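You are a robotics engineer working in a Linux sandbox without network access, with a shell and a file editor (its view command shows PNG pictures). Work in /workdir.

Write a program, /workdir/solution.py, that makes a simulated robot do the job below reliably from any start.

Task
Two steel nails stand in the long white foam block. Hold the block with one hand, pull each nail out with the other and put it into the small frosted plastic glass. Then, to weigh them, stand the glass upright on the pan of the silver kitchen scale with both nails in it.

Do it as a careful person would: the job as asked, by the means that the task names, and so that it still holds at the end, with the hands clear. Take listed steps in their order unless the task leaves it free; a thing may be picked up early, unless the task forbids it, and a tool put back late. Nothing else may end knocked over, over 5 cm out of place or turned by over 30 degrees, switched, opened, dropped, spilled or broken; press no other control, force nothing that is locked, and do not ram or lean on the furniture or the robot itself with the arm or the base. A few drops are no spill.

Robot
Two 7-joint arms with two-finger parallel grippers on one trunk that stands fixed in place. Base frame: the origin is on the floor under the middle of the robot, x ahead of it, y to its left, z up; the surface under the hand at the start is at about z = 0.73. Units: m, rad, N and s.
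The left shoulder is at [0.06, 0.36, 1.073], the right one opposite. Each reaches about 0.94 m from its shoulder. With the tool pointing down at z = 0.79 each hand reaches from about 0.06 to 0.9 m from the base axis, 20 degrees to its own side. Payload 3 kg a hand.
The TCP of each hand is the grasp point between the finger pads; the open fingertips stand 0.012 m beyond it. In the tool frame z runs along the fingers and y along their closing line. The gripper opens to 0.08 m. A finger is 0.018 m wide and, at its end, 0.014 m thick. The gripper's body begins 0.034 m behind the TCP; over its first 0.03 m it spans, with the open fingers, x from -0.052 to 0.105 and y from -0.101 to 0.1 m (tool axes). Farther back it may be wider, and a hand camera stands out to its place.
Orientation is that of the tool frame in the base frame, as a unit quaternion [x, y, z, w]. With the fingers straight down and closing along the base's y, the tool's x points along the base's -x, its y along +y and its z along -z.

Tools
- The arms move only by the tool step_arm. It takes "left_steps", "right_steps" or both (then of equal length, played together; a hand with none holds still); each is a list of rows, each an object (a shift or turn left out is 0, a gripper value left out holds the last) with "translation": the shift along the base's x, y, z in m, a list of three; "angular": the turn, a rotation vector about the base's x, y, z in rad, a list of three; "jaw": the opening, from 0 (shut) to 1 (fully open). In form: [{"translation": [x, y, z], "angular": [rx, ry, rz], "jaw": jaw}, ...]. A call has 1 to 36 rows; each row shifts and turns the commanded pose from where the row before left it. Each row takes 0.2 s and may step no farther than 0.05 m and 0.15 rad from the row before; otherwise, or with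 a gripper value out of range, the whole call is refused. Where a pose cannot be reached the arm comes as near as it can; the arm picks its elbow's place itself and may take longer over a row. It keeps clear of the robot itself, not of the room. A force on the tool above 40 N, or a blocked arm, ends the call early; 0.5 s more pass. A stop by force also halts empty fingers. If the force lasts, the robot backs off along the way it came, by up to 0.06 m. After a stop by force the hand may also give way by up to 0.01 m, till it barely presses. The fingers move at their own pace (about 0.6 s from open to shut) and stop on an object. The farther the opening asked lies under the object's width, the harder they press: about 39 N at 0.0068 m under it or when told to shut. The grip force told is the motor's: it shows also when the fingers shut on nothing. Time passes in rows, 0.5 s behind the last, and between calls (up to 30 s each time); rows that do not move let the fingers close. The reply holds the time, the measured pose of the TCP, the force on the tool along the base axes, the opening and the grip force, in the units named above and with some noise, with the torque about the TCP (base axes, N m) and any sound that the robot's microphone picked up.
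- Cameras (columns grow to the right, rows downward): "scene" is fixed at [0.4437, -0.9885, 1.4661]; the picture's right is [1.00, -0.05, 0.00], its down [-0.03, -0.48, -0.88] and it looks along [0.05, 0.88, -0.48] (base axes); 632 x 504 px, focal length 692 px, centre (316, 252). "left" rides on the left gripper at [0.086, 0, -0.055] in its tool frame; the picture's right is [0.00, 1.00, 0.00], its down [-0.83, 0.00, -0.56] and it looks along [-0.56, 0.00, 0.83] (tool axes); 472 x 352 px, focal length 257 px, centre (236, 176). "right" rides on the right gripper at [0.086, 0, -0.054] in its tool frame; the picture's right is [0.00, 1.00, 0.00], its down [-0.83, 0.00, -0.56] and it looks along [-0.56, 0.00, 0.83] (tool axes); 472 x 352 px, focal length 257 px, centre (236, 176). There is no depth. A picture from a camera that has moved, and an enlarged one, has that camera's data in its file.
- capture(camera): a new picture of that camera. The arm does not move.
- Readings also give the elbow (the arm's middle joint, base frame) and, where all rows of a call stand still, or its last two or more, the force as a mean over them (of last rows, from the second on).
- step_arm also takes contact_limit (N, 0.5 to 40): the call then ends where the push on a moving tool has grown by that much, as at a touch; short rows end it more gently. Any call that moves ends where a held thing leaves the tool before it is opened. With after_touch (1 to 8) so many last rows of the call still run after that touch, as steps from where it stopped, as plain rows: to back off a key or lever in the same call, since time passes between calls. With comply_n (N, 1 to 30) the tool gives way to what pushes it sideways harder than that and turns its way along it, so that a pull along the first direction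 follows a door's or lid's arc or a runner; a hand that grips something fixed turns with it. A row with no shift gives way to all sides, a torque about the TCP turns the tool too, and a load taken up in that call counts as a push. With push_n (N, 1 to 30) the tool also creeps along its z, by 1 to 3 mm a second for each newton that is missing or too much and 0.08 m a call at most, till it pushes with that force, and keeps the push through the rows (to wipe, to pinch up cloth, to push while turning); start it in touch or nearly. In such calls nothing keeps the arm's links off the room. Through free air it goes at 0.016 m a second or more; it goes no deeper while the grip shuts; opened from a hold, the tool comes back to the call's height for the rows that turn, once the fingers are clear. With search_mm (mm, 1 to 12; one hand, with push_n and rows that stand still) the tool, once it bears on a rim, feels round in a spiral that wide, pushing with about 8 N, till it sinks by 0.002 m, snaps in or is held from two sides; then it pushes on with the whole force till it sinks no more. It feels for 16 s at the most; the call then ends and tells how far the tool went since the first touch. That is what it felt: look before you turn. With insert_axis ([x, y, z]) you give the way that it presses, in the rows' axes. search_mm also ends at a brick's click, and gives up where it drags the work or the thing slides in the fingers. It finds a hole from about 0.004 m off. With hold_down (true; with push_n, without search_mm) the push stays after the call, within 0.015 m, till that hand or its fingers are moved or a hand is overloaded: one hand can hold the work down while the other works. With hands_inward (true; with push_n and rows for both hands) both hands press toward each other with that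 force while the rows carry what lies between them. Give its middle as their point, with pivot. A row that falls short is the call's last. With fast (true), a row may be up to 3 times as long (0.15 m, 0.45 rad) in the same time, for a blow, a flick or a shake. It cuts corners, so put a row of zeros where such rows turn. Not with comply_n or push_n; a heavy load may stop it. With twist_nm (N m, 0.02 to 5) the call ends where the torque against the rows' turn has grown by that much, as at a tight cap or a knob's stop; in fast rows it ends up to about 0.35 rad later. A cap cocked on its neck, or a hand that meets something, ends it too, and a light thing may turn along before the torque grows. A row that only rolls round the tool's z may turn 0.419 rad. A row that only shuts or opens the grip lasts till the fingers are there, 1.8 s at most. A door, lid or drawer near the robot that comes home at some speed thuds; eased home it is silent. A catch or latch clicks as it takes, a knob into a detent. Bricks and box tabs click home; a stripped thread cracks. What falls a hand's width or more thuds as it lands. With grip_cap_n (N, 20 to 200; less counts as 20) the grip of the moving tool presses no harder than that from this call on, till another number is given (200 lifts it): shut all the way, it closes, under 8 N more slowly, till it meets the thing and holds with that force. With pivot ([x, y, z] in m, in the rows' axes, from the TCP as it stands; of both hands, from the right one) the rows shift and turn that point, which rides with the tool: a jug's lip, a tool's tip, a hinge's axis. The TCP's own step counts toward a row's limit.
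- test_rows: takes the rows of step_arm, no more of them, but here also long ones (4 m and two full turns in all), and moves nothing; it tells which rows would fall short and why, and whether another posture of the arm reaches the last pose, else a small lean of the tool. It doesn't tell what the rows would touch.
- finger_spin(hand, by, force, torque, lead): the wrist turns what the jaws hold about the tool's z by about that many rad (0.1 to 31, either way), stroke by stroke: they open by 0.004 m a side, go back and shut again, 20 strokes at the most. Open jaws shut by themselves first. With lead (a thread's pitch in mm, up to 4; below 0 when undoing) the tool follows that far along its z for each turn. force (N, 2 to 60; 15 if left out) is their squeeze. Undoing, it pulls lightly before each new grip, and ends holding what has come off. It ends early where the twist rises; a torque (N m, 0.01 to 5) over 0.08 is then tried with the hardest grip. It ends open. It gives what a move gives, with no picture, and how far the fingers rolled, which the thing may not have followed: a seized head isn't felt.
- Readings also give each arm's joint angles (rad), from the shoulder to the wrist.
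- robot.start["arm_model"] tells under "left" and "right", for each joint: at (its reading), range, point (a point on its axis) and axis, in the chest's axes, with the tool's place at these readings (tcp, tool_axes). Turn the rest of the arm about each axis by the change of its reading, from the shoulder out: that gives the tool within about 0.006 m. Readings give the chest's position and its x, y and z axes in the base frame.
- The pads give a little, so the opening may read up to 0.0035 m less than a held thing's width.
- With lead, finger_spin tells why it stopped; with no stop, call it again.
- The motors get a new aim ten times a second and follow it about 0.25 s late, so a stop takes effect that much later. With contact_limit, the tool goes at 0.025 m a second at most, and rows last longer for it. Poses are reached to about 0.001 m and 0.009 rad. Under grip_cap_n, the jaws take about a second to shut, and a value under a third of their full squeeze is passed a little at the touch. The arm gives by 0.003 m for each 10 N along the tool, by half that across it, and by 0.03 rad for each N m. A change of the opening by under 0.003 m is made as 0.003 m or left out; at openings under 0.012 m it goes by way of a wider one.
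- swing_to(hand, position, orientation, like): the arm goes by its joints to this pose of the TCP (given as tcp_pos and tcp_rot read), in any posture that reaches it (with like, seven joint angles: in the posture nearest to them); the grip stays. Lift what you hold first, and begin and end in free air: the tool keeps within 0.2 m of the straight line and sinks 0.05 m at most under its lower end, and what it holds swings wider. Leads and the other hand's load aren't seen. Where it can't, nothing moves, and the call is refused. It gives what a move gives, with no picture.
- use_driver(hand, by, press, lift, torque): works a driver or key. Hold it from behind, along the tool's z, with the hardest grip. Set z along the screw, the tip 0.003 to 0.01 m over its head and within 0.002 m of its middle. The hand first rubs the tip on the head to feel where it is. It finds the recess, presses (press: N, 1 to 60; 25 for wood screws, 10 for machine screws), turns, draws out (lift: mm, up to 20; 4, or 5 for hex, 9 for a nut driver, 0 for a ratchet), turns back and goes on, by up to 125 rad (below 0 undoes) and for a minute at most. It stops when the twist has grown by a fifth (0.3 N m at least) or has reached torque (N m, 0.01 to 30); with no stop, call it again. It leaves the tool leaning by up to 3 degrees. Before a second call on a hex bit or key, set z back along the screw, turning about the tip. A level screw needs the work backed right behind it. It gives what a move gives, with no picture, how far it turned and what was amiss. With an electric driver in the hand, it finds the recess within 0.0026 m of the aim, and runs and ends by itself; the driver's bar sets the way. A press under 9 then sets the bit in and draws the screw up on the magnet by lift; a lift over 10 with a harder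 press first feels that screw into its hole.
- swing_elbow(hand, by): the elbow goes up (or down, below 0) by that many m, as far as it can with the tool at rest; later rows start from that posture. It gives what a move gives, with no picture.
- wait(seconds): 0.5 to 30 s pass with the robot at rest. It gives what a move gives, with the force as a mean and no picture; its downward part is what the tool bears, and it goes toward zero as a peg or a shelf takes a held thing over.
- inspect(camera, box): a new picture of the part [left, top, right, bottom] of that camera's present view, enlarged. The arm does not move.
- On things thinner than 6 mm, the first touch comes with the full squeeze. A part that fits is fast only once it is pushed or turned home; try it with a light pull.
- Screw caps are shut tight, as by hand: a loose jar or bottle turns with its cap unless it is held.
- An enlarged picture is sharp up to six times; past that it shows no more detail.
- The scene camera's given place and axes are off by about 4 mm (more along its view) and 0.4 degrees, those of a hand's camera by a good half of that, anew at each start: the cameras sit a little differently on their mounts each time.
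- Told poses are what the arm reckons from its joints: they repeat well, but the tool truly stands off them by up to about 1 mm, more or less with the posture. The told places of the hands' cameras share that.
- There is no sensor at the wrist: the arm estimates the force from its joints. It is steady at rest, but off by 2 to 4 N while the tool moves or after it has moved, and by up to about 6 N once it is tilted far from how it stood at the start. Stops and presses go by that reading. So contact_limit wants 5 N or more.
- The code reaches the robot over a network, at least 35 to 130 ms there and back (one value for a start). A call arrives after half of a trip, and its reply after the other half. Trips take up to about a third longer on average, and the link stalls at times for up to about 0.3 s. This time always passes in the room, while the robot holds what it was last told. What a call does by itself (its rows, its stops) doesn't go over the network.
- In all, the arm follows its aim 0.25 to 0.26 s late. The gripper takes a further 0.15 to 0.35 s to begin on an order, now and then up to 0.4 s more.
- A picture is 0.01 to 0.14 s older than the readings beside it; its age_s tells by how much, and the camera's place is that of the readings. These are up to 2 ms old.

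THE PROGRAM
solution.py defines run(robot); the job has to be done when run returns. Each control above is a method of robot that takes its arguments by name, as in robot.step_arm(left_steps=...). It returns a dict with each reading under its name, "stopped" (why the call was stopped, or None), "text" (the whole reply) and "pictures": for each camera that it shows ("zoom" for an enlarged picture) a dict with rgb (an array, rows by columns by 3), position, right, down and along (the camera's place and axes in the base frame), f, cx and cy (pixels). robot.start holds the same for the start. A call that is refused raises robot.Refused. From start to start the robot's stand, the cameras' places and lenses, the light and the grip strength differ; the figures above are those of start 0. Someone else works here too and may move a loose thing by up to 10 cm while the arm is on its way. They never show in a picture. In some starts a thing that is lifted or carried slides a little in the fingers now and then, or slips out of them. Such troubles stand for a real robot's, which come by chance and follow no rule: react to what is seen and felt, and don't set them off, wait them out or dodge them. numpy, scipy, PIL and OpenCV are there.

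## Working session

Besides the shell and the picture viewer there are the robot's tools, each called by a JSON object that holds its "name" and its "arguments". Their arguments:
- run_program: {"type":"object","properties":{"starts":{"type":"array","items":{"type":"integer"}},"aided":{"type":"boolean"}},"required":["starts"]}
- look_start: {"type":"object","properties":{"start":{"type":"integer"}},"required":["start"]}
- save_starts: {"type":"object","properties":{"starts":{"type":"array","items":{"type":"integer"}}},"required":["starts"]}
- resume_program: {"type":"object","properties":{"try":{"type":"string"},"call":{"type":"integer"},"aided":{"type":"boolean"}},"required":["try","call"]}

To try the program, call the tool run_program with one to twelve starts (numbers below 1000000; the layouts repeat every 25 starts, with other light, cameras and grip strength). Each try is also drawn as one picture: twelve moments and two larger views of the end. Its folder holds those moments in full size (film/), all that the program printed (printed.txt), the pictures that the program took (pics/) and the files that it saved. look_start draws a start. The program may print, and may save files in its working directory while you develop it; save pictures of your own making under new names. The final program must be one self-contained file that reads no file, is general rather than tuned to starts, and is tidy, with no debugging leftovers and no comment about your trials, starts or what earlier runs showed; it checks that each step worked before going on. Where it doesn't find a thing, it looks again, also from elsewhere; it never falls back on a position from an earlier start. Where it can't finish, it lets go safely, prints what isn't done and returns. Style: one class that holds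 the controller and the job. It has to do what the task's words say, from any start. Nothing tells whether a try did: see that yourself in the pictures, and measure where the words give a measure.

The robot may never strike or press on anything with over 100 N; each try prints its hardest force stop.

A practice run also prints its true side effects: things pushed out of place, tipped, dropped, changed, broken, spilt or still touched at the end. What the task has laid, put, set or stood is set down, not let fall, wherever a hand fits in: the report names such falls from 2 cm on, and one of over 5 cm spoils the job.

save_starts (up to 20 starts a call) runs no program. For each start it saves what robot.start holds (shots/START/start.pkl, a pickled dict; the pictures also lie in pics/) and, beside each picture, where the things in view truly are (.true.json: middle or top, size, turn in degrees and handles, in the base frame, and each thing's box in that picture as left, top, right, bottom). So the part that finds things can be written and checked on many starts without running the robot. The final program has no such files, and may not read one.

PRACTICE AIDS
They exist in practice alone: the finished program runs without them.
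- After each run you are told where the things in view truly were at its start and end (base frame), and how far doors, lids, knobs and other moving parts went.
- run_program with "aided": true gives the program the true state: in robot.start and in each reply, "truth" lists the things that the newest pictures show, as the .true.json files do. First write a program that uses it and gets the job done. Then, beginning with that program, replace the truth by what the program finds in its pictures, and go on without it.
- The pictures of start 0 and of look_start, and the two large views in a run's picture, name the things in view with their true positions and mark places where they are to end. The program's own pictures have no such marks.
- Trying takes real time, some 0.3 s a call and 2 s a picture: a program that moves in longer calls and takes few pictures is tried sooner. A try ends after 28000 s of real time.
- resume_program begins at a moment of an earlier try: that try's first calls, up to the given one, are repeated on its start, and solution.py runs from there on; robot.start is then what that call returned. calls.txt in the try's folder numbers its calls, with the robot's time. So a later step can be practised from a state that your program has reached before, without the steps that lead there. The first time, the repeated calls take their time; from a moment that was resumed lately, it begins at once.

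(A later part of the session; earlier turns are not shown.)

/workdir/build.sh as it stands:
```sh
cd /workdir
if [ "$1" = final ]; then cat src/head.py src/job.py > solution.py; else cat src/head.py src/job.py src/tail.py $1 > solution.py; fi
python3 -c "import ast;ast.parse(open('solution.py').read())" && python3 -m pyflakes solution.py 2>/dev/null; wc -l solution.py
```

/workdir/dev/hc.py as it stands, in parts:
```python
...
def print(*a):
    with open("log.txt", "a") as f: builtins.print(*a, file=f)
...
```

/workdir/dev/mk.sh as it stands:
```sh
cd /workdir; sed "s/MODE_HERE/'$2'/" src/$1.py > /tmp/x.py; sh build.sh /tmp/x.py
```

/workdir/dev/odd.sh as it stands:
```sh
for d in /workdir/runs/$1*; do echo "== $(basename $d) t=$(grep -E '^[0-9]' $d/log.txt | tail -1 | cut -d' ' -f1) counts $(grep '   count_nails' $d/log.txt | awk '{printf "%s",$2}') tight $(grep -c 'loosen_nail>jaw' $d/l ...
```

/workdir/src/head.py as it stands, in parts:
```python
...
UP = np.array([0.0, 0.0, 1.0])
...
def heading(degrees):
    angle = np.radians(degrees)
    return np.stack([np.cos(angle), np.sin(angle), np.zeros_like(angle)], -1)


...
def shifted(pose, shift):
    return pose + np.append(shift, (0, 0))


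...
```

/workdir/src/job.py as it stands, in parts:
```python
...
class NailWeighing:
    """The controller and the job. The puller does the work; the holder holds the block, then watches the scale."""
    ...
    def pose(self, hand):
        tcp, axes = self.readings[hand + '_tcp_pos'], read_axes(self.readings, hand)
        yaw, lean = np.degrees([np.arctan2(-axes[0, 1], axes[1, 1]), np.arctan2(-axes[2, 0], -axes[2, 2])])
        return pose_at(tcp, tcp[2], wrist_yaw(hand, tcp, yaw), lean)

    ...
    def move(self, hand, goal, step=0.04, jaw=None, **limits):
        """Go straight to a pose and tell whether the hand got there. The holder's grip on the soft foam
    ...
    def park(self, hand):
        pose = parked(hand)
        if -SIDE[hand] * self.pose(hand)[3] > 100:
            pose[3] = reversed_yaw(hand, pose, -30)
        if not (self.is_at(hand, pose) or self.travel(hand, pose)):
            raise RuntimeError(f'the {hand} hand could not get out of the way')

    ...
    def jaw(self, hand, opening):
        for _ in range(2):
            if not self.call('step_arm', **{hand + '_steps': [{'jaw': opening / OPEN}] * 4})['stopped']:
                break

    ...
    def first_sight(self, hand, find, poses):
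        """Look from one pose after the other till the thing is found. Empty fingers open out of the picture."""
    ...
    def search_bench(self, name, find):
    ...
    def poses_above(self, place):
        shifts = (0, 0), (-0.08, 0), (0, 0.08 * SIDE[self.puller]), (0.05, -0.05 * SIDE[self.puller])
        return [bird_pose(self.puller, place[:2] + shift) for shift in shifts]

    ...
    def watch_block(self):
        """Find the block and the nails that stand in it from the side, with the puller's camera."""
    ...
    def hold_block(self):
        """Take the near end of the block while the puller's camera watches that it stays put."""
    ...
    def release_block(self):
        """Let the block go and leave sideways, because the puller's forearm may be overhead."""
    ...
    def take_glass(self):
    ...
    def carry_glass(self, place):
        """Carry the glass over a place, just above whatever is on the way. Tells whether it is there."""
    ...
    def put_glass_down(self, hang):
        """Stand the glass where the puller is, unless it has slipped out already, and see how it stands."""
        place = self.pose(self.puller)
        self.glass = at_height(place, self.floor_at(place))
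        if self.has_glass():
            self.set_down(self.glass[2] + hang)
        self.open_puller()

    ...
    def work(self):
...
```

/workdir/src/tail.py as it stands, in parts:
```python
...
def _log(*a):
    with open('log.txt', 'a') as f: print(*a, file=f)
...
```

{"name": "run_program", "arguments": {"starts": [131,242,353,464,575,686,797,808,919,1120,1231,1342]}}

```text
start 131: the program ran to its end; ended at 103 s after 88 calls; force stops 0; side effects: none; picture: runs/024_start131/film.png
truly, at the start (base frame, m): polystyrene foam block middle [0.75, 0.1, 0.776], turned -180.0 degrees; frosted plastic glass middle [0.75, -0.05, 0.763], turned 90.0 degrees; kitchen scale pan top [0.412, 0.02, 0.748], turned 90.0 degrees; plastic bowl middle [0.62, -0.18, 0.761], turned 90.0 degrees; wooden cube middle [0.52, -0.312, 0.75], turned 98.0 degrees; plastic bowl middle [0.506, 0.374, 0.761], turned 90.0 degrees; steel nail middle [0.701, 0.103, 0.835], turned -180.0 degrees; funnel middle [0.35, -0.2, 0.792], turned 110.0 degrees; wooden cube middle [0.705, -0.325, 0.75], turned 60.0 degrees; kitchen scale tare button middle [0.516, 0.075, 0.749], slid to -0.0 (shut 0.0, open 0.002); wooden cube middle [0.645, -0.395, 0.75], turned 102.0 degrees; teaspoon middle [0.39, 0.19, 0.737], turned 170.0 degrees; wooden cube middle [0.615, -0.455, 0.75], turned 117.0 degrees; kitchen scale middle [0.43, 0.02, 0.739], turned 90.0 degrees; sorting tray middle [0.37, -0.41, 0.745], turned 93.0 degrees; steel nail middle [0.795, 0.102, 0.835], turned -180.0 degrees
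truly, at the end (base frame, m): polystyrene foam block middle [0.81, 0.053, 0.776], turned -177.0 degrees; frosted plastic glass middle [0.411, 0.02, 0.781], turned 93.0 degrees; kitchen scale pan top [0.412, 0.02, 0.748], turned 90.0 degrees; steel nail middle [0.399, 0.015, 0.786], turned 174.0 degrees; steel nail middle [0.425, 0.027, 0.787], turned 177.0 degrees; kitchen scale middle [0.43, 0.02, 0.739], turned 90.0 degrees; plastic bowl middle [0.506, 0.374, 0.761], turned 90.0 degrees; kitchen scale tare button middle [0.516, 0.075, 0.749], slid to -0.0 (shut 0.0, open 0.002); teaspoon middle [0.39, 0.19, 0.737], turned 170.0 degrees; funnel middle [0.35, -0.2, 0.792], turned 110.0 degrees; crumpled tissue middle [0.357, 0.495, 0.747], its own corners [[0.381, 0.55, 0.752], [0.391, 0.556, 0.759], [0.292, 0.525, 0.739], [0.296, 0.526, 0.734]], 28% lying open; deep plastic plate middle [0.338, 0.485, 0.746], turned 90.0 degrees; plastic bowl middle [0.62, -0.18, 0.761], turned 90.0 degrees; wooden cube middle [0.52, -0.312, 0.75], turned 98.0 degrees
truly, parts that move: kitchen scale tare button slides from 0 (shut) to 2 (open) mm: -0 at the start, -0 to -0 on the way, -0 at the end
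Done: the glass stands on the scale with both nails in it.

start 242: the program ran to its end; ended at 113 s after 102 calls; force stops 0; side effects: none; picture: runs/024_start242/film.png
truly, at the start (base frame, m): polystyrene foam block middle [0.75, 0.15, 0.776], turned -180.0 degrees; frosted plastic glass middle [0.75, 0.0, 0.763], turned 90.0 degrees; kitchen scale pan top [0.412, 0.07, 0.748], turned 90.0 degrees; plastic bowl middle [0.506, 0.424, 0.761], turned 90.0 degrees; steel nail middle [0.701, 0.153, 0.835], turned -180.0 degrees; plastic bowl middle [0.62, -0.13, 0.761], turned 90.0 degrees; wooden cube middle [0.52, -0.262, 0.75], turned 98.0 degrees; wooden cube middle [0.705, -0.275, 0.75], turned 60.0 degrees; wooden cube middle [0.645, -0.345, 0.75], turned 102.0 degrees; teaspoon middle [0.39, 0.24, 0.737], turned 170.0 degrees; kitchen scale tare button middle [0.516, 0.125, 0.749], slid to -0.0 (shut 0.0, open 0.002); steel nail middle [0.795, 0.152, 0.835], turned -180.0 degrees; wooden cube middle [0.615, -0.405, 0.75], turned 117.0 degrees; crumpled tissue middle [0.357, 0.545, 0.747], its own corners [[0.381, 0.6, 0.752], [0.391, 0.606, 0.759], [0.292, 0.575, 0.739], [0.296, 0.576, 0.734]], 28% lying open; deep plastic plate middle [0.338, 0.535, 0.746], turned 90.0 degrees; funnel middle [0.35, -0.15, 0.792], turned 110.0 degrees
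truly, at the end (base frame, m): polystyrene foam block middle [0.751, 0.148, 0.776], turned -180.0 degrees; frosted plastic glass middle [0.407, 0.071, 0.781], turned 90.0 degrees; kitchen scale pan top [0.412, 0.07, 0.748], turned 90.0 degrees; steel nail middle [0.394, 0.066, 0.787], turned 175.0 degrees; steel nail middle [0.419, 0.079, 0.787], turned -179.0 degrees; kitchen scale middle [0.43, 0.07, 0.739], turned 90.0 degrees; plastic bowl middle [0.506, 0.424, 0.761], turned 90.0 degrees; kitchen scale tare button middle [0.516, 0.125, 0.749], slid to -0.0 (shut 0.0, open 0.002); teaspoon middle [0.39, 0.24, 0.737], turned 170.0 degrees; funnel middle [0.35, -0.15, 0.792], turned 110.0 degrees; crumpled tissue middle [0.357, 0.545, 0.747], its own corners [[0.381, 0.6, 0.752], [0.391, 0.606, 0.759], [0.292, 0.575, 0.739], [0.296, 0.576, 0.734]], 28% lying open; deep plastic plate middle [0.338, 0.535, 0.746], turned 90.0 degrees; plastic bowl middle [0.62, -0.13, 0.761], turned 90.0 degrees; wooden cube middle [0.52, -0.262, 0.75], turned 98.0 degrees
truly, parts that move: kitchen scale tare button slides from 0 (shut) to 2 (open) mm: -0 at the start, -0 to -0 on the way, -0 at the end
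Done: the glass stands on the scale with both nails in it.

start 353: the program ran to its end; ended at 101 s after 87 calls; force stops 0; side effects: none; picture: runs/024_start353/film.png
truly, at the start (base frame, m): polystyrene foam block middle [0.75, 0.1, 0.776], turned -180.0 degrees; frosted plastic glass middle [0.75, -0.05, 0.763], turned 90.0 degrees; kitchen scale pan top [0.412, 0.02, 0.748], turned 90.0 degrees; plastic bowl middle [0.62, -0.18, 0.761], turned 90.0 degrees; wooden cube middle [0.52, -0.312, 0.75], turned 98.0 degrees; funnel middle [0.35, -0.2, 0.792], turned 110.0 degrees; plastic bowl middle [0.506, 0.374, 0.761], turned 90.0 degrees; wooden cube middle [0.705, -0.325, 0.75], turned 60.0 degrees; kitchen scale middle [0.43, 0.02, 0.739], turned 90.0 degrees; teaspoon middle [0.39, 0.19, 0.737], turned 170.0 degrees; wooden cube middle [0.645, -0.395, 0.75], turned 102.0 degrees; steel nail middle [0.701, 0.103, 0.835], turned -180.0 degrees; kitchen scale tare button middle [0.516, 0.075, 0.749], slid to -0.0 (shut 0.0, open 0.002); wooden cube middle [0.615, -0.455, 0.75], turned 117.0 degrees; steel nail middle [0.795, 0.102, 0.835], turned -180.0 degrees; sorting tray middle [0.37, -0.41, 0.745], turned 93.0 degrees
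truly, at the end (base frame, m): polystyrene foam block middle [0.751, 0.1, 0.776], turned 179.0 degrees; frosted plastic glass middle [0.408, 0.022, 0.781], turned 90.0 degrees; kitchen scale pan top [0.412, 0.02, 0.748], turned 90.0 degrees; steel nail middle [0.394, 0.019, 0.786], turned 158.0 degrees; steel nail middle [0.42, 0.029, 0.786], turned -148.0 degrees; kitchen scale middle [0.43, 0.02, 0.739], turned 90.0 degrees; plastic bowl middle [0.506, 0.374, 0.761], turned 90.0 degrees; kitchen scale tare button middle [0.516, 0.075, 0.749], slid to -0.0 (shut 0.0, open 0.002); teaspoon middle [0.39, 0.19, 0.737], turned 170.0 degrees; funnel middle [0.35, -0.2, 0.792], turned 110.0 degrees; crumpled tissue middle [0.357, 0.495, 0.747], its own corners [[0.382, 0.55, 0.752], [0.391, 0.556, 0.759], [0.292, 0.525, 0.739], [0.296, 0.526, 0.734]], 28% lying open; deep plastic plate middle [0.338, 0.485, 0.746], turned 90.0 degrees; plastic bowl middle [0.62, -0.18, 0.761], turned 90.0 degrees; wooden cube middle [0.52, -0.312, 0.75], turned 98.0 degrees
truly, parts that move: kitchen scale tare button slides from 0 (shut) to 2 (open) mm: -0 at the start, -0 to -0 on the way, -0 at the end
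Done: the glass stands on the scale with both nails in it.

start 464: the program ran to its end; ended at 100 s after 89 calls; force stops 0; side effects: none; picture: runs/024_start464/film.png
truly, at the start (base frame, m): polystyrene foam block middle [0.75, 0.15, 0.776], turned -180.0 degrees; frosted plastic glass middle [0.75, 0.0, 0.763], turned 90.0 degrees; kitchen scale pan top [0.412, 0.07, 0.748], turned 90.0 degrees; plastic bowl middle [0.62, -0.13, 0.761], turned 90.0 degrees; teaspoon middle [0.39, 0.24, 0.737], turned 170.0 degrees; plastic bowl middle [0.506, 0.424, 0.761], turned 90.0 degrees; wooden cube middle [0.705, -0.275, 0.75], turned 60.0 degrees; wooden cube middle [0.52, -0.262, 0.75], turned 98.0 degrees; steel nail middle [0.701, 0.153, 0.835], turned -180.0 degrees; kitchen scale tare button middle [0.516, 0.125, 0.749], slid to -0.0 (shut 0.0, open 0.002); wooden cube middle [0.645, -0.345, 0.75], turned 102.0 degrees; kitchen scale middle [0.43, 0.07, 0.739], turned 90.0 degrees; steel nail middle [0.795, 0.152, 0.835], turned -180.0 degrees; funnel middle [0.35, -0.15, 0.792], turned 110.0 degrees; crumpled tissue middle [0.357, 0.545, 0.747], its own corners [[0.382, 0.6, 0.752], [0.391, 0.606, 0.759], [0.292, 0.575, 0.739], [0.296, 0.576, 0.734]], 28% lying open; deep plastic plate middle [0.338, 0.535, 0.746], turned 90.0 degrees
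truly, at the end (base frame, m): polystyrene foam block middle [0.751, 0.151, 0.776], turned -180.0 degrees; frosted plastic glass middle [0.408, 0.07, 0.781], turned 90.0 degrees; kitchen scale pan top [0.412, 0.07, 0.748], turned 90.0 degrees; steel nail middle [0.395, 0.067, 0.786], turned 170.0 degrees; steel nail middle [0.42, 0.079, 0.787], turned 174.0 degrees; kitchen scale middle [0.43, 0.07, 0.739], turned 90.0 degrees; plastic bowl middle [0.506, 0.424, 0.761], turned 90.0 degrees; kitchen scale tare button middle [0.516, 0.125, 0.749], slid to -0.0 (shut 0.0, open 0.002); teaspoon middle [0.39, 0.24, 0.737], turned 170.0 degrees; funnel middle [0.35, -0.15, 0.792], turned 110.0 degrees; crumpled tissue middle [0.357, 0.545, 0.747], its own corners [[0.382, 0.6, 0.752], [0.391, 0.606, 0.759], [0.292, 0.575, 0.739], [0.296, 0.576, 0.734]], 28% lying open; deep plastic plate middle [0.338, 0.535, 0.746], turned 90.0 degrees; plastic bowl middle [0.62, -0.13, 0.761], turned 90.0 degrees; wooden cube middle [0.52, -0.262, 0.75], turned 98.0 degrees
truly, parts that move: kitchen scale tare button slides from 0 (shut) to 2 (open) mm: -0 at the start, -0 to -0 on the way, -0 at the end
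Done: the glass stands on the scale with both nails in it.

start 575: the program ran to its end; ended at 101 s after 85 calls; force stops 0; side effects: none; picture: runs/024_start575/film.png
truly, at the start (base frame, m): polystyrene foam block middle [0.75, 0.1, 0.776], turned -180.0 degrees; frosted plastic glass middle [0.75, -0.05, 0.763], turned 90.0 degrees; kitchen scale pan top [0.412, 0.02, 0.748], turned 90.0 degrees; plastic bowl middle [0.62, -0.18, 0.761], turned 90.0 degrees; steel nail middle [0.701, 0.103, 0.835], turned -180.0 degrees; steel nail middle [0.795, 0.102, 0.835], turned -180.0 degrees; wooden cube middle [0.52, -0.312, 0.75], turned 98.0 degrees; plastic bowl middle [0.506, 0.374, 0.761], turned 90.0 degrees; wooden cube middle [0.705, -0.325, 0.75], turned 60.0 degrees; wooden cube middle [0.645, -0.395, 0.75], turned 102.0 degrees; kitchen scale tare button middle [0.516, 0.075, 0.749], slid to -0.0 (shut 0.0, open 0.002); funnel middle [0.35, -0.2, 0.792], turned 110.0 degrees; kitchen scale middle [0.43, 0.02, 0.739], turned 90.0 degrees; wooden cube middle [0.615, -0.455, 0.75], turned 117.0 degrees; teaspoon middle [0.39, 0.19, 0.737], turned 170.0 degrees; plastic spoon middle [0.932, 0.396, 0.785], turned 31.0 degrees
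truly, at the end (base frame, m): polystyrene foam block middle [0.751, 0.102, 0.776], turned -180.0 degrees; frosted plastic glass middle [0.411, 0.018, 0.781], turned 90.0 degrees; kitchen scale pan top [0.412, 0.02, 0.748], turned 90.0 degrees; steel nail middle [0.397, 0.013, 0.787], turned 170.0 degrees; steel nail middle [0.421, 0.027, 0.786], turned 175.0 degrees; kitchen scale middle [0.43, 0.02, 0.739], turned 90.0 degrees; plastic bowl middle [0.506, 0.374, 0.761], turned 90.0 degrees; kitchen scale tare button middle [0.516, 0.075, 0.749], slid to -0.0 (shut 0.0, open 0.002); teaspoon middle [0.39, 0.19, 0.737], turned 170.0 degrees; funnel middle [0.35, -0.2, 0.792], turned 110.0 degrees; crumpled tissue middle [0.357, 0.495, 0.747], its own corners [[0.381, 0.55, 0.752], [0.391, 0.556, 0.759], [0.292, 0.525, 0.739], [0.296, 0.526, 0.734]], 28% lying open; deep plastic plate middle [0.338, 0.485, 0.746], turned 90.0 degrees; plastic bowl middle [0.62, -0.18, 0.761], turned 90.0 degrees; wooden cube middle [0.52, -0.312, 0.75], turned 98.0 degrees
truly, parts that move: kitchen scale tare button slides from 0 (shut) to 2 (open) mm: -0 at the start, -0 to -0 on the way, -0 at the end
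Done: the glass stands on the scale with both nails in it.

start 686: the program ran to its end; ended at 104 s after 88 calls; force stops 0; side effects: none; picture: runs/024_start686/film.png
truly, at the start (base frame, m): polystyrene foam block middle [0.75, 0.15, 0.776], turned -180.0 degrees; frosted plastic glass middle [0.75, 0.0, 0.763], turned 90.0 degrees; kitchen scale pan top [0.412, 0.07, 0.748], turned 90.0 degrees; plastic bowl middle [0.506, 0.424, 0.761], turned 90.0 degrees; teaspoon middle [0.39, 0.24, 0.737], turned 170.0 degrees; plastic bowl middle [0.62, -0.13, 0.761], turned 90.0 degrees; kitchen scale tare button middle [0.516, 0.125, 0.749], slid to -0.0 (shut 0.0, open 0.002); wooden cube middle [0.52, -0.262, 0.75], turned 98.0 degrees; steel nail middle [0.701, 0.153, 0.835], turned -180.0 degrees; wooden cube middle [0.705, -0.275, 0.75], turned 60.0 degrees; kitchen scale middle [0.43, 0.07, 0.739], turned 90.0 degrees; wooden cube middle [0.645, -0.345, 0.75], turned 102.0 degrees; crumpled tissue middle [0.357, 0.545, 0.747], its own corners [[0.381, 0.6, 0.752], [0.391, 0.606, 0.759], [0.292, 0.575, 0.739], [0.296, 0.576, 0.734]], 28% lying open; deep plastic plate middle [0.338, 0.535, 0.746], turned 90.0 degrees; funnel middle [0.35, -0.15, 0.792], turned 110.0 degrees; wooden cube middle [0.615, -0.405, 0.75], turned 117.0 degrees
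truly, at the end (base frame, m): polystyrene foam block middle [0.751, 0.147, 0.776], turned 180.0 degrees; frosted plastic glass middle [0.408, 0.063, 0.781], turned 90.0 degrees; kitchen scale pan top [0.412, 0.07, 0.748], turned 90.0 degrees; steel nail middle [0.394, 0.059, 0.787], turned 173.0 degrees; steel nail middle [0.421, 0.07, 0.787], turned -175.0 degrees; kitchen scale middle [0.43, 0.07, 0.739], turned 90.0 degrees; plastic bowl middle [0.506, 0.424, 0.761], turned 90.0 degrees; teaspoon middle [0.39, 0.24, 0.737], turned 170.0 degrees; kitchen scale tare button middle [0.516, 0.125, 0.749], slid to -0.0 (shut 0.0, open 0.002); funnel middle [0.35, -0.15, 0.792], turned 110.0 degrees; crumpled tissue middle [0.357, 0.545, 0.747], its own corners [[0.381, 0.6, 0.752], [0.391, 0.606, 0.759], [0.292, 0.575, 0.739], [0.296, 0.576, 0.734]], 28% lying open; deep plastic plate middle [0.338, 0.535, 0.746], turned 90.0 degrees; plastic bowl middle [0.62, -0.13, 0.761], turned 90.0 degrees; wooden cube middle [0.52, -0.262, 0.75], turned 98.0 degrees
truly, parts that move: kitchen scale tare button slides from 0 (shut) to 2 (open) mm: -0 at the start, -0 to -0 on the way, -0 at the end
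Done: the glass stands on the scale with both nails in it.

start 797: the program ran to its end; ended at 99 s after 90 calls; force stops 0; side effects: none; picture: runs/024_start797/film.png
truly, at the start (base frame, m): polystyrene foam block middle [0.75, 0.15, 0.776], turned -180.0 degrees; frosted plastic glass middle [0.75, 0.0, 0.763], turned 90.0 degrees; kitchen scale pan top [0.412, 0.07, 0.748], turned 90.0 degrees; plastic bowl middle [0.506, 0.424, 0.761], turned 90.0 degrees; teaspoon middle [0.39, 0.24, 0.737], turned 170.0 degrees; plastic bowl middle [0.62, -0.13, 0.761], turned 90.0 degrees; steel nail middle [0.701, 0.153, 0.835], turned -180.0 degrees; kitchen scale tare button middle [0.516, 0.125, 0.749], slid to -0.0 (shut 0.0, open 0.002); funnel middle [0.35, -0.15, 0.792], turned 110.0 degrees; wooden cube middle [0.52, -0.262, 0.75], turned 98.0 degrees; crumpled tissue middle [0.357, 0.545, 0.747], its own corners [[0.382, 0.6, 0.752], [0.391, 0.606, 0.759], [0.292, 0.575, 0.739], [0.296, 0.576, 0.734]], 28% lying open; deep plastic plate middle [0.338, 0.535, 0.746], turned 90.0 degrees; kitchen scale middle [0.43, 0.07, 0.739], turned 90.0 degrees; wooden cube middle [0.705, -0.275, 0.75], turned 60.0 degrees; steel nail middle [0.795, 0.152, 0.835], turned -180.0 degrees; wooden cube middle [0.645, -0.345, 0.75], turned 102.0 degrees
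truly, at the end (base frame, m): polystyrene foam block middle [0.751, 0.151, 0.776], turned -180.0 degrees; frosted plastic glass middle [0.409, 0.075, 0.781], turned 90.0 degrees; kitchen scale pan top [0.412, 0.07, 0.748], turned 90.0 degrees; steel nail middle [0.396, 0.069, 0.787], turned -178.0 degrees; steel nail middle [0.419, 0.084, 0.786], turned 179.0 degrees; kitchen scale middle [0.43, 0.07, 0.739], turned 90.0 degrees; plastic bowl middle [0.506, 0.424, 0.761], turned 90.0 degrees; kitchen scale tare button middle [0.516, 0.125, 0.749], slid to -0.0 (shut 0.0, open 0.002); teaspoon middle [0.39, 0.24, 0.737], turned 170.0 degrees; funnel middle [0.35, -0.15, 0.792], turned 110.0 degrees; crumpled tissue middle [0.357, 0.545, 0.747], its own corners [[0.382, 0.6, 0.752], [0.391, 0.606, 0.759], [0.292, 0.575, 0.739], [0.296, 0.576, 0.734]], 28% lying open; deep plastic plate middle [0.338, 0.535, 0.746], turned 90.0 degrees; plastic bowl middle [0.62, -0.13, 0.761], turned 90.0 degrees; wooden cube middle [0.52, -0.262, 0.75], turned 98.0 degrees
truly, parts that move: kitchen scale tare button slides from 0 (shut) to 2 (open) mm: -0 at the start, -0 to -0 on the way, -0 at the end
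Done: the glass stands on the scale with both nails in it.

start 808: the program ran to its end; ended at 96 s after 87 calls; force stops 0; side effects: none; picture: runs/024_start808/film.png
truly, at the start (base frame, m): polystyrene foam block middle [0.75, 0.15, 0.776], turned -180.0 degrees; frosted plastic glass middle [0.75, 0.0, 0.763], turned 90.0 degrees; kitchen scale pan top [0.412, 0.07, 0.748], turned 90.0 degrees; plastic bowl middle [0.62, -0.13, 0.761], turned 90.0 degrees; wooden cube middle [0.52, -0.262, 0.75], turned 98.0 degrees; plastic bowl middle [0.506, 0.424, 0.761], turned 90.0 degrees; steel nail middle [0.701, 0.153, 0.835], turned -180.0 degrees; kitchen scale tare button middle [0.516, 0.125, 0.749], slid to -0.0 (shut 0.0, open 0.002); teaspoon middle [0.39, 0.24, 0.737], turned 170.0 degrees; wooden cube middle [0.705, -0.275, 0.75], turned 60.0 degrees; wooden cube middle [0.645, -0.345, 0.75], turned 102.0 degrees; funnel middle [0.35, -0.15, 0.792], turned 110.0 degrees; wooden cube middle [0.615, -0.405, 0.75], turned 117.0 degrees; kitchen scale middle [0.43, 0.07, 0.739], turned 90.0 degrees; steel nail middle [0.795, 0.152, 0.835], turned -180.0 degrees; wooden cube middle [0.51, -0.452, 0.75], turned 68.0 degrees
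truly, at the end (base frame, m): polystyrene foam block middle [0.751, 0.152, 0.776], turned 180.0 degrees; frosted plastic glass middle [0.41, 0.07, 0.781], turned 90.0 degrees; kitchen scale pan top [0.412, 0.07, 0.748], turned 90.0 degrees; steel nail middle [0.397, 0.066, 0.786], turned 169.0 degrees; steel nail middle [0.422, 0.078, 0.787], turned -170.0 degrees; kitchen scale middle [0.43, 0.07, 0.739], turned 90.0 degrees; plastic bowl middle [0.506, 0.424, 0.761], turned 90.0 degrees; kitchen scale tare button middle [0.516, 0.125, 0.749], slid to -0.0 (shut 0.0, open 0.002); teaspoon middle [0.39, 0.24, 0.737], turned 170.0 degrees; funnel middle [0.35, -0.15, 0.792], turned 110.0 degrees; crumpled tissue middle [0.357, 0.545, 0.747], its own corners [[0.382, 0.6, 0.752], [0.391, 0.606, 0.759], [0.292, 0.575, 0.739], [0.296, 0.576, 0.734]], 28% lying open; deep plastic plate middle [0.338, 0.535, 0.746], turned 90.0 degrees; plastic bowl middle [0.62, -0.13, 0.761], turned 90.0 degrees; wooden cube middle [0.52, -0.262, 0.75], turned 98.0 degrees
truly, parts that move: kitchen scale tare button slides from 0 (shut) to 2 (open) mm: -0 at the start, -0 to -0 on the way, -0 at the end
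Done: the glass stands on the scale with both nails in it.

start 919: the program ran to its end; ended at 100 s after 90 calls; force stops 0; side effects: none; picture: runs/024_start919/film.png
truly, at the start (base frame, m): polystyrene foam block middle [0.75, 0.15, 0.776], turned -180.0 degrees; frosted plastic glass middle [0.75, 0.0, 0.763], turned 90.0 degrees; kitchen scale pan top [0.412, 0.07, 0.748], turned 90.0 degrees; plastic bowl middle [0.62, -0.13, 0.761], turned 90.0 degrees; steel nail middle [0.701, 0.153, 0.835], turned -180.0 degrees; plastic bowl middle [0.506, 0.424, 0.761], turned 90.0 degrees; wooden cube middle [0.52, -0.262, 0.75], turned 98.0 degrees; steel nail middle [0.795, 0.152, 0.835], turned -180.0 degrees; wooden cube middle [0.705, -0.275, 0.75], turned 60.0 degrees; funnel middle [0.35, -0.15, 0.792], turned 110.0 degrees; kitchen scale tare button middle [0.516, 0.125, 0.749], slid to -0.0 (shut 0.0, open 0.002); kitchen scale middle [0.43, 0.07, 0.739], turned 90.0 degrees; wooden cube middle [0.645, -0.345, 0.75], turned 102.0 degrees; teaspoon middle [0.39, 0.24, 0.737], turned 170.0 degrees; wooden cube middle [0.615, -0.405, 0.75], turned 117.0 degrees; crumpled tissue middle [0.357, 0.545, 0.747], its own corners [[0.382, 0.6, 0.752], [0.391, 0.606, 0.759], [0.292, 0.575, 0.739], [0.296, 0.576, 0.734]], 28% lying open
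truly, at the end (base frame, m): polystyrene foam block middle [0.823, 0.151, 0.776], turned -179.0 degrees; frosted plastic glass middle [0.409, 0.073, 0.781], turned 90.0 degrees; kitchen scale pan top [0.412, 0.07, 0.748], turned 90.0 degrees; steel nail middle [0.394, 0.07, 0.787], turned 177.0 degrees; steel nail middle [0.421, 0.08, 0.786], turned -175.0 degrees; kitchen scale middle [0.43, 0.07, 0.739], turned 90.0 degrees; plastic bowl middle [0.506, 0.424, 0.761], turned 90.0 degrees; kitchen scale tare button middle [0.516, 0.125, 0.749], slid to -0.0 (shut 0.0, open 0.002); teaspoon middle [0.39, 0.24, 0.737], turned 170.0 degrees; funnel middle [0.35, -0.15, 0.792], turned 110.0 degrees; crumpled tissue middle [0.357, 0.545, 0.747], its own corners [[0.382, 0.6, 0.752], [0.391, 0.606, 0.759], [0.292, 0.575, 0.739], [0.296, 0.576, 0.734]], 28% lying open; deep plastic plate middle [0.338, 0.535, 0.746], turned 90.0 degrees; plastic bowl middle [0.62, -0.13, 0.761], turned 90.0 degrees; wooden cube middle [0.52, -0.262, 0.75], turned 98.0 degrees
truly, parts that move: kitchen scale tare button slides from 0 (shut) to 2 (open) mm: -0 at the start, -0 to -0 on the way, -0 at the end
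Done: the glass stands on the scale with both nails in it.

start 1120: the program ran to its end; ended at 101 s after 87 calls; force stops 0; side effects: none; picture: runs/024_start1120/film.png
truly, at the start (base frame, m): polystyrene foam block middle [0.75, 0.15, 0.776], turned -180.0 degrees; frosted plastic glass middle [0.75, 0.0, 0.763], turned 90.0 degrees; kitchen scale pan top [0.412, 0.07, 0.748], turned 90.0 degrees; plastic bowl middle [0.506, 0.424, 0.761], turned 90.0 degrees; steel nail middle [0.701, 0.153, 0.835], turned -180.0 degrees; kitchen scale tare button middle [0.516, 0.125, 0.749], slid to -0.0 (shut 0.0, open 0.002); plastic bowl middle [0.62, -0.13, 0.761], turned 90.0 degrees; teaspoon middle [0.39, 0.24, 0.737], turned 170.0 degrees; wooden cube middle [0.52, -0.262, 0.75], turned 98.0 degrees; wooden cube middle [0.705, -0.275, 0.75], turned 60.0 degrees; kitchen scale middle [0.43, 0.07, 0.739], turned 90.0 degrees; steel nail middle [0.795, 0.152, 0.835], turned -180.0 degrees; wooden cube middle [0.645, -0.345, 0.75], turned 102.0 degrees; funnel middle [0.35, -0.15, 0.792], turned 110.0 degrees; crumpled tissue middle [0.357, 0.545, 0.747], its own corners [[0.381, 0.6, 0.752], [0.391, 0.606, 0.759], [0.292, 0.575, 0.739], [0.296, 0.576, 0.734]], 28% lying open; wooden cube middle [0.615, -0.405, 0.75], turned 117.0 degrees
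truly, at the end (base frame, m): polystyrene foam block middle [0.751, 0.149, 0.776], turned -180.0 degrees; frosted plastic glass middle [0.41, 0.072, 0.781], turned 90.0 degrees; kitchen scale pan top [0.412, 0.07, 0.748], turned 90.0 degrees; steel nail middle [0.396, 0.069, 0.786], turned 179.0 degrees; steel nail middle [0.42, 0.08, 0.786], turned -174.0 degrees; kitchen scale middle [0.43, 0.07, 0.739], turned 90.0 degrees; plastic bowl middle [0.506, 0.424, 0.761], turned 90.0 degrees; kitchen scale tare button middle [0.516, 0.125, 0.749], slid to -0.0 (shut 0.0, open 0.002); teaspoon middle [0.39, 0.24, 0.737], turned 170.0 degrees; funnel middle [0.35, -0.15, 0.792], turned 110.0 degrees; crumpled tissue middle [0.357, 0.545, 0.747], its own corners [[0.381, 0.6, 0.752], [0.391, 0.606, 0.759], [0.292, 0.575, 0.739], [0.296, 0.576, 0.734]], 28% lying open; deep plastic plate middle [0.338, 0.535, 0.746], turned 90.0 degrees; plastic bowl middle [0.62, -0.13, 0.761], turned 90.0 degrees; wooden cube middle [0.52, -0.262, 0.75], turned 98.0 degrees
truly, parts that move: kitchen scale tare button slides from 0 (shut) to 2 (open) mm: -0 at the start, -0 to -0 on the way, -0 at the end
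Done: the glass stands on the scale with both nails in it.

start 1231: the program ran to its end; ended at 100 s after 86 calls; force stops 0; side effects: none; picture: runs/024_start1231/film.png
truly, at the start (base frame, m): polystyrene foam block middle [0.75, 0.1, 0.776], turned -180.0 degrees; frosted plastic glass middle [0.75, -0.05, 0.763], turned 90.0 degrees; kitchen scale pan top [0.412, 0.02, 0.748], turned 90.0 degrees; plastic bowl middle [0.62, -0.18, 0.761], turned 90.0 degrees; wooden cube middle [0.52, -0.312, 0.75], turned 98.0 degrees; wooden cube middle [0.705, -0.325, 0.75], turned 60.0 degrees; wooden cube middle [0.645, -0.395, 0.75], turned 102.0 degrees; plastic bowl middle [0.506, 0.374, 0.761], turned 90.0 degrees; wooden cube middle [0.615, -0.455, 0.75], turned 117.0 degrees; steel nail middle [0.701, 0.103, 0.835], turned -180.0 degrees; wooden cube middle [0.51, -0.502, 0.75], turned 68.0 degrees; funnel middle [0.35, -0.2, 0.792], turned 110.0 degrees; wooden cube middle [0.715, -0.51, 0.75], turned 131.0 degrees; sorting tray middle [0.37, -0.41, 0.745], turned 93.0 degrees; steel nail middle [0.795, 0.102, 0.835], turned -180.0 degrees; crumpled tissue middle [0.357, 0.495, 0.747], its own corners [[0.381, 0.55, 0.752], [0.391, 0.556, 0.759], [0.292, 0.525, 0.739], [0.296, 0.526, 0.734]], 28% lying open
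truly, at the end (base frame, m): polystyrene foam block middle [0.751, 0.1, 0.776], turned -180.0 degrees; frosted plastic glass middle [0.407, 0.018, 0.781], turned 90.0 degrees; kitchen scale pan top [0.412, 0.02, 0.748], turned 90.0 degrees; steel nail middle [0.393, 0.013, 0.787], turned 171.0 degrees; steel nail middle [0.421, 0.024, 0.787], turned -167.0 degrees; kitchen scale middle [0.43, 0.02, 0.739], turned 90.0 degrees; plastic bowl middle [0.506, 0.374, 0.761], turned 90.0 degrees; teaspoon middle [0.39, 0.19, 0.737], turned 170.0 degrees; kitchen scale tare button middle [0.516, 0.075, 0.749], slid to -0.0 (shut 0.0, open 0.002); funnel middle [0.35, -0.2, 0.792], turned 110.0 degrees; crumpled tissue middle [0.357, 0.495, 0.747], its own corners [[0.381, 0.55, 0.752], [0.391, 0.556, 0.759], [0.292, 0.525, 0.739], [0.296, 0.526, 0.734]], 28% lying open; deep plastic plate middle [0.338, 0.485, 0.746], turned 90.0 degrees; plastic bowl middle [0.62, -0.18, 0.761], turned 90.0 degrees; wooden cube middle [0.52, -0.312, 0.75], turned 98.0 degrees
truly, parts that move: kitchen scale tare button slides from 0 (shut) to 2 (open) mm: -0 at the start, -0 to -0 on the way, -0 at the end
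Done: the glass stands on the scale with both nails in it.

start 1342: the program ran to its end; ended at 105 s after 89 calls; force stops 0; side effects: none; picture: runs/024_start1342/film.png
truly, at the start (base frame, m): polystyrene foam block middle [0.75, 0.15, 0.776], turned -180.0 degrees; frosted plastic glass middle [0.75, 0.0, 0.763], turned 90.0 degrees; kitchen scale pan top [0.412, 0.07, 0.748], turned 90.0 degrees; plastic bowl middle [0.62, -0.13, 0.761], turned 90.0 degrees; wooden cube middle [0.705, -0.275, 0.75], turned 60.0 degrees; steel nail middle [0.701, 0.153, 0.835], turned -180.0 degrees; wooden cube middle [0.645, -0.345, 0.75], turned 102.0 degrees; kitchen scale tare button middle [0.516, 0.125, 0.749], slid to -0.0 (shut 0.0, open 0.002); wooden cube middle [0.615, -0.405, 0.75], turned 117.0 degrees; teaspoon middle [0.39, 0.24, 0.737], turned 170.0 degrees; plastic bowl middle [0.506, 0.424, 0.761], turned 90.0 degrees; funnel middle [0.35, -0.15, 0.792], turned 110.0 degrees; kitchen scale middle [0.43, 0.07, 0.739], turned 90.0 degrees; steel nail middle [0.795, 0.152, 0.835], turned -180.0 degrees; wooden cube middle [0.715, -0.46, 0.75], turned 131.0 degrees; sorting tray middle [0.37, -0.36, 0.745], turned 93.0 degrees
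truly, at the end (base frame, m): polystyrene foam block middle [0.752, 0.151, 0.776], turned 180.0 degrees; frosted plastic glass middle [0.411, 0.073, 0.781], turned 90.0 degrees; kitchen scale pan top [0.412, 0.07, 0.748], turned 90.0 degrees; steel nail middle [0.398, 0.069, 0.786], turned 175.0 degrees; steel nail middle [0.422, 0.082, 0.786], turned 146.0 degrees; kitchen scale middle [0.43, 0.07, 0.739], turned 90.0 degrees; plastic bowl middle [0.506, 0.424, 0.761], turned 90.0 degrees; kitchen scale tare button middle [0.516, 0.125, 0.749], slid to -0.0 (shut 0.0, open 0.002); teaspoon middle [0.39, 0.24, 0.737], turned 170.0 degrees; funnel middle [0.35, -0.15, 0.792], turned 110.0 degrees; crumpled tissue middle [0.357, 0.545, 0.747], its own corners [[0.382, 0.6, 0.752], [0.391, 0.606, 0.759], [0.292, 0.575, 0.739], [0.296, 0.576, 0.734]], 28% lying open; deep plastic plate middle [0.338, 0.535, 0.746], turned 90.0 degrees; plastic bowl middle [0.62, -0.13, 0.761], turned 90.0 degrees; wooden cube middle [0.52, -0.262, 0.75], turned 98.0 degrees
truly, parts that move: kitchen scale tare button slides from 0 (shut) to 2 (open) mm: -0 at the start, -0 to -0 on the way, -0 at the end
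Done: the glass stands on the scale with both nails in it.
```

```bash
cd /workdir && sh dev/odd.sh 024 130; for s in 131 919; do echo; grep -E "find_block \[|release_block" runs/024_start$s/log.txt | cut -c1-90 | tail -9; done
```

```text
== 024_start1120 t=101.0 counts 122 tight 0 carry [0.41  0.072 0.814] gaps 0.0184 0.0134 
      1    FALSE move right [  0.41    0.072   0.799 182.75    0.005] 0.003
== 024_start1231 t=100.1 counts 122 tight 0 carry [0.409 0.019 0.813] gaps 0.0312 0.0266 
      1    FALSE move right [  0.409   0.019   0.799 179.198  -0.114] 0.003
      1 48.0 r loosen_nail>move_to_height>move [0.797 0.102 0.866] 212/-25 w 0.035/0.0025 g 10.7/37.4 F [1.7, -0.7, -0.8] stopped in row 5
== 024_start131 t=103.0 counts 122 tight 0 carry [0.412 0.019 0.813] gaps 0.0313 0.0243 
== 024_start1342 t=104.8 counts 122 tight 0 carry [0.411 0.073 0.815] gaps 0.0189 0.0091 
      1    FALSE reaches right [  0.795   0.152   0.859 214.819 -40.   ]
== 024_start242 t=113.0 counts 122 tight 1 carry [0.41  0.07  0.812] gaps 0.0177 0.018 
      1    FALSE block_is_still_there
== 024_start353 t=101.0 counts 122 tight 0 carry [0.41  0.022 0.813] gaps 0.0328 0.0264 
== 024_start464 t=100.2 counts 122 tight 0 carry [0.409 0.071 0.812] gaps 0.0203 0.0162 
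      1    FALSE move right [  0.409   0.07    0.797 182.749   0.109] 0.003
      1    FALSE move right [  0.409   0.071   0.797 182.635   0.109] 0.003
== 024_start575 t=101.2 counts 122 tight 0 carry [0.413 0.017 0.812] gaps 0.0307 0.0241 
== 024_start686 t=104.2 counts 122 tight 0 carry [0.411 0.063 0.812] gaps 0.0159 0.0156 
== 024_start797 t=98.8 counts 122 tight 1 carry [0.411 0.075 0.813] gaps 0.0189 0.0089 
      1    FALSE move right [  0.411   0.075   0.797 182.864  -0.006] 0.003
== 024_start808 t=96.2 counts 122 tight 0 carry [0.411 0.07  0.812] gaps 0.0225 0.011 
== 024_start919 t=99.8 counts 122 tight 0 carry [0.411 0.072 0.812] gaps 0.0146 0.0194 0.0135 
      1    FALSE glass_is_still_there

         find_block [0.7512, 0.0975, -0.3867]
         find_block [0.751, 0.1006, 0.1242]
         find_block [0.7505, 0.101, -0.1244]
         find_block [0.7494, 0.1006, 0.3283]
60.4 l weigh>release_block>jaw [0.627 0.1   0.802] -0/38 w 0.0798/0.0798 g 0.1/0.0 F [2.2,
61.4 l weigh>release_block>move [0.576 0.1   0.861] -0/38 w 0.0798/0.0798 g 0.1/0.0 F [1.8
62.7 l weigh>release_block>move [0.577 0.249 0.902] -0/38 w 0.0798/0.0798 g 0.1/0.0 F [1.7
         find_block [0.8082, 0.0518, 3.4343]
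         find_block [0.8117, 0.0529, 3.4697]

         find_block [0.7456, 0.1482, -0.6338]
         find_block [0.7498, 0.1465, 0.0825]
         find_block [0.7494, 0.1461, -0.1443]
         find_block [0.7509, 0.1477, -0.2754]
61.9 l weigh>release_block>jaw [0.626 0.147 0.8  ] 0/38 w 0.08/0.08 g 0.1/0.1 F [1.0, 0.9,
63.1 l weigh>release_block>move [0.576 0.146 0.86 ] 0/38 w 0.08/0.08 g 0.1/0.2 F [1.4, 0.0
64.5 l weigh>release_block>move [0.574 0.296 0.901] 0/38 w 0.08/0.08 g 0.1/0.0 F [-0.4, -1
         find_block [0.8248, 0.1539, 0.6817]
```

```bash
cd /workdir && cat > src/x4.py <<'EOF'

# practice only: the robot itself displaces a thing first, then does the job from the old belief
MODE = MODE_HERE
def run(robot):
    c = NailWeighing(robot)
    rng = np.random.default_rng(int(robot.start['left_tcp_pos'][0]*1e4) + int(robot.start['right_tcp_pos'][1]*-1e5))
    try:
        c.block = block = c.search_bench('foam block', find_block); c.glass = glass = c.search_bench('glass', find_glass)
        c.park(c.holder); c.watch_block()
        kind, angles = MODE.split()[0], [float(a) for a in MODE.split()[1:]]
        y0 = int(round(c.block[1] / 0.05)) - 1
        shift = 0.097 * heading(angles[y0])
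        if kind == 'block':
            c.hold_block()
            if not c.holding: c.watch_block(); c.hold_block()
            c.jaw('left', 0.036); c.park('right')
            here = c.pose('left'); c.move('left', shifted(here, 0.003*UP), 0.003); c.move('left', shifted(here, shift + 0.003*UP), 0.008); c.move('left', shifted(here, shift), 0.003)
            c.release_block()
        else:
            c.first_sight(c.puller, c.note_bench, c.poses_above(c.glass))
            c.take_glass(); c.carry_glass(c.glass + shift); c.put_glass_down(c.taken_at[2] - c.glass[2]); c.park('right')
        _log('INJECT', kind, shift)
        d = NailWeighing(robot); d.readings = c.readings
        found = d.search_bench
        stale = {'foam block': block, 'glass': glass}
        d.search_bench = lambda name, find: stale.pop(name) if name in stale else found(name, find)
        d.work()
    except Exception: _log(_tb.format_exc()); print(_tb.format_exc()[-300:])
    _pickle.dump(_rec, open('rec.pkl', 'wb'))
EOF
sh dev/mk.sh x4 'block 0 45 90'; sed -n '/FALSE block_is/,+6p' runs/024_start242/log.txt | cut -c1-120;  grep -B8 "FALSE block_is" runs/024_start242/log.txt | cut -c1-120
```

```text
1190 solution.py
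   FALSE block_is_still_there
13.2 l hold_block>release_block>jaw [0.622 0.149 0.8  ] -1/38 w 0.08/0.08 g 0.1/0.0 F [0.3, 0.7, 1.7]  
14.3 l hold_block>release_block>move [0.572 0.149 0.86 ] -1/38 w 0.08/0.08 g 0.1/0.1 F [0.8, 0.6, 2.1]  
15.7 l hold_block>release_block>move [0.574 0.3   0.9  ] -1/38 w 0.08/0.08 g 0.0/0.1 F [1.7, 0.3, 1.1]  
18.3 l park>travel>move [0.499 0.34  1.031] -0/0 w 0.08/0.08 g 0.0/0.1 F [1.2, -0.7, 0.3]  
19.1 r first_sight>travel>move [0.727 0.034 0.986] 80/10 w 0.08/0.08 g 0.2/0.1 F [0.2, -2.0, 1.0]  
      pic 5 right watch_block>first_sight>look
         find_standing_nails [[0.7928, 0.1473], [0.6995, 0.1493]]
7.5 l hold_block>travel>move [0.554 0.148 0.932] 0/38 w 0.08/0.08 g 0.1/0.0 F [0.6, 1.4, 1.7]  
8.7 l fetch_nail>hold_block>move [0.589 0.148 0.841] -0/38 w 0.08/0.08 g 0.1/0.0 F [0.2, 1.6, 2.2]  
      pic 3 right hold_block>block_is_still_there>look
         find_block [0.7472, 0.1479, -0.103]
11.6 l fetch_nail>hold_block>move [0.622 0.149 0.8  ] -1/38 w 0.08/0.08 g 0.0/0.0 F [0.3, 0.5, 1.8]  
      pic 4 right hold_block>block_is_still_there>look
         find_block [0.7527, 0.1525, -0.4228]
   FALSE block_is_still_there
```

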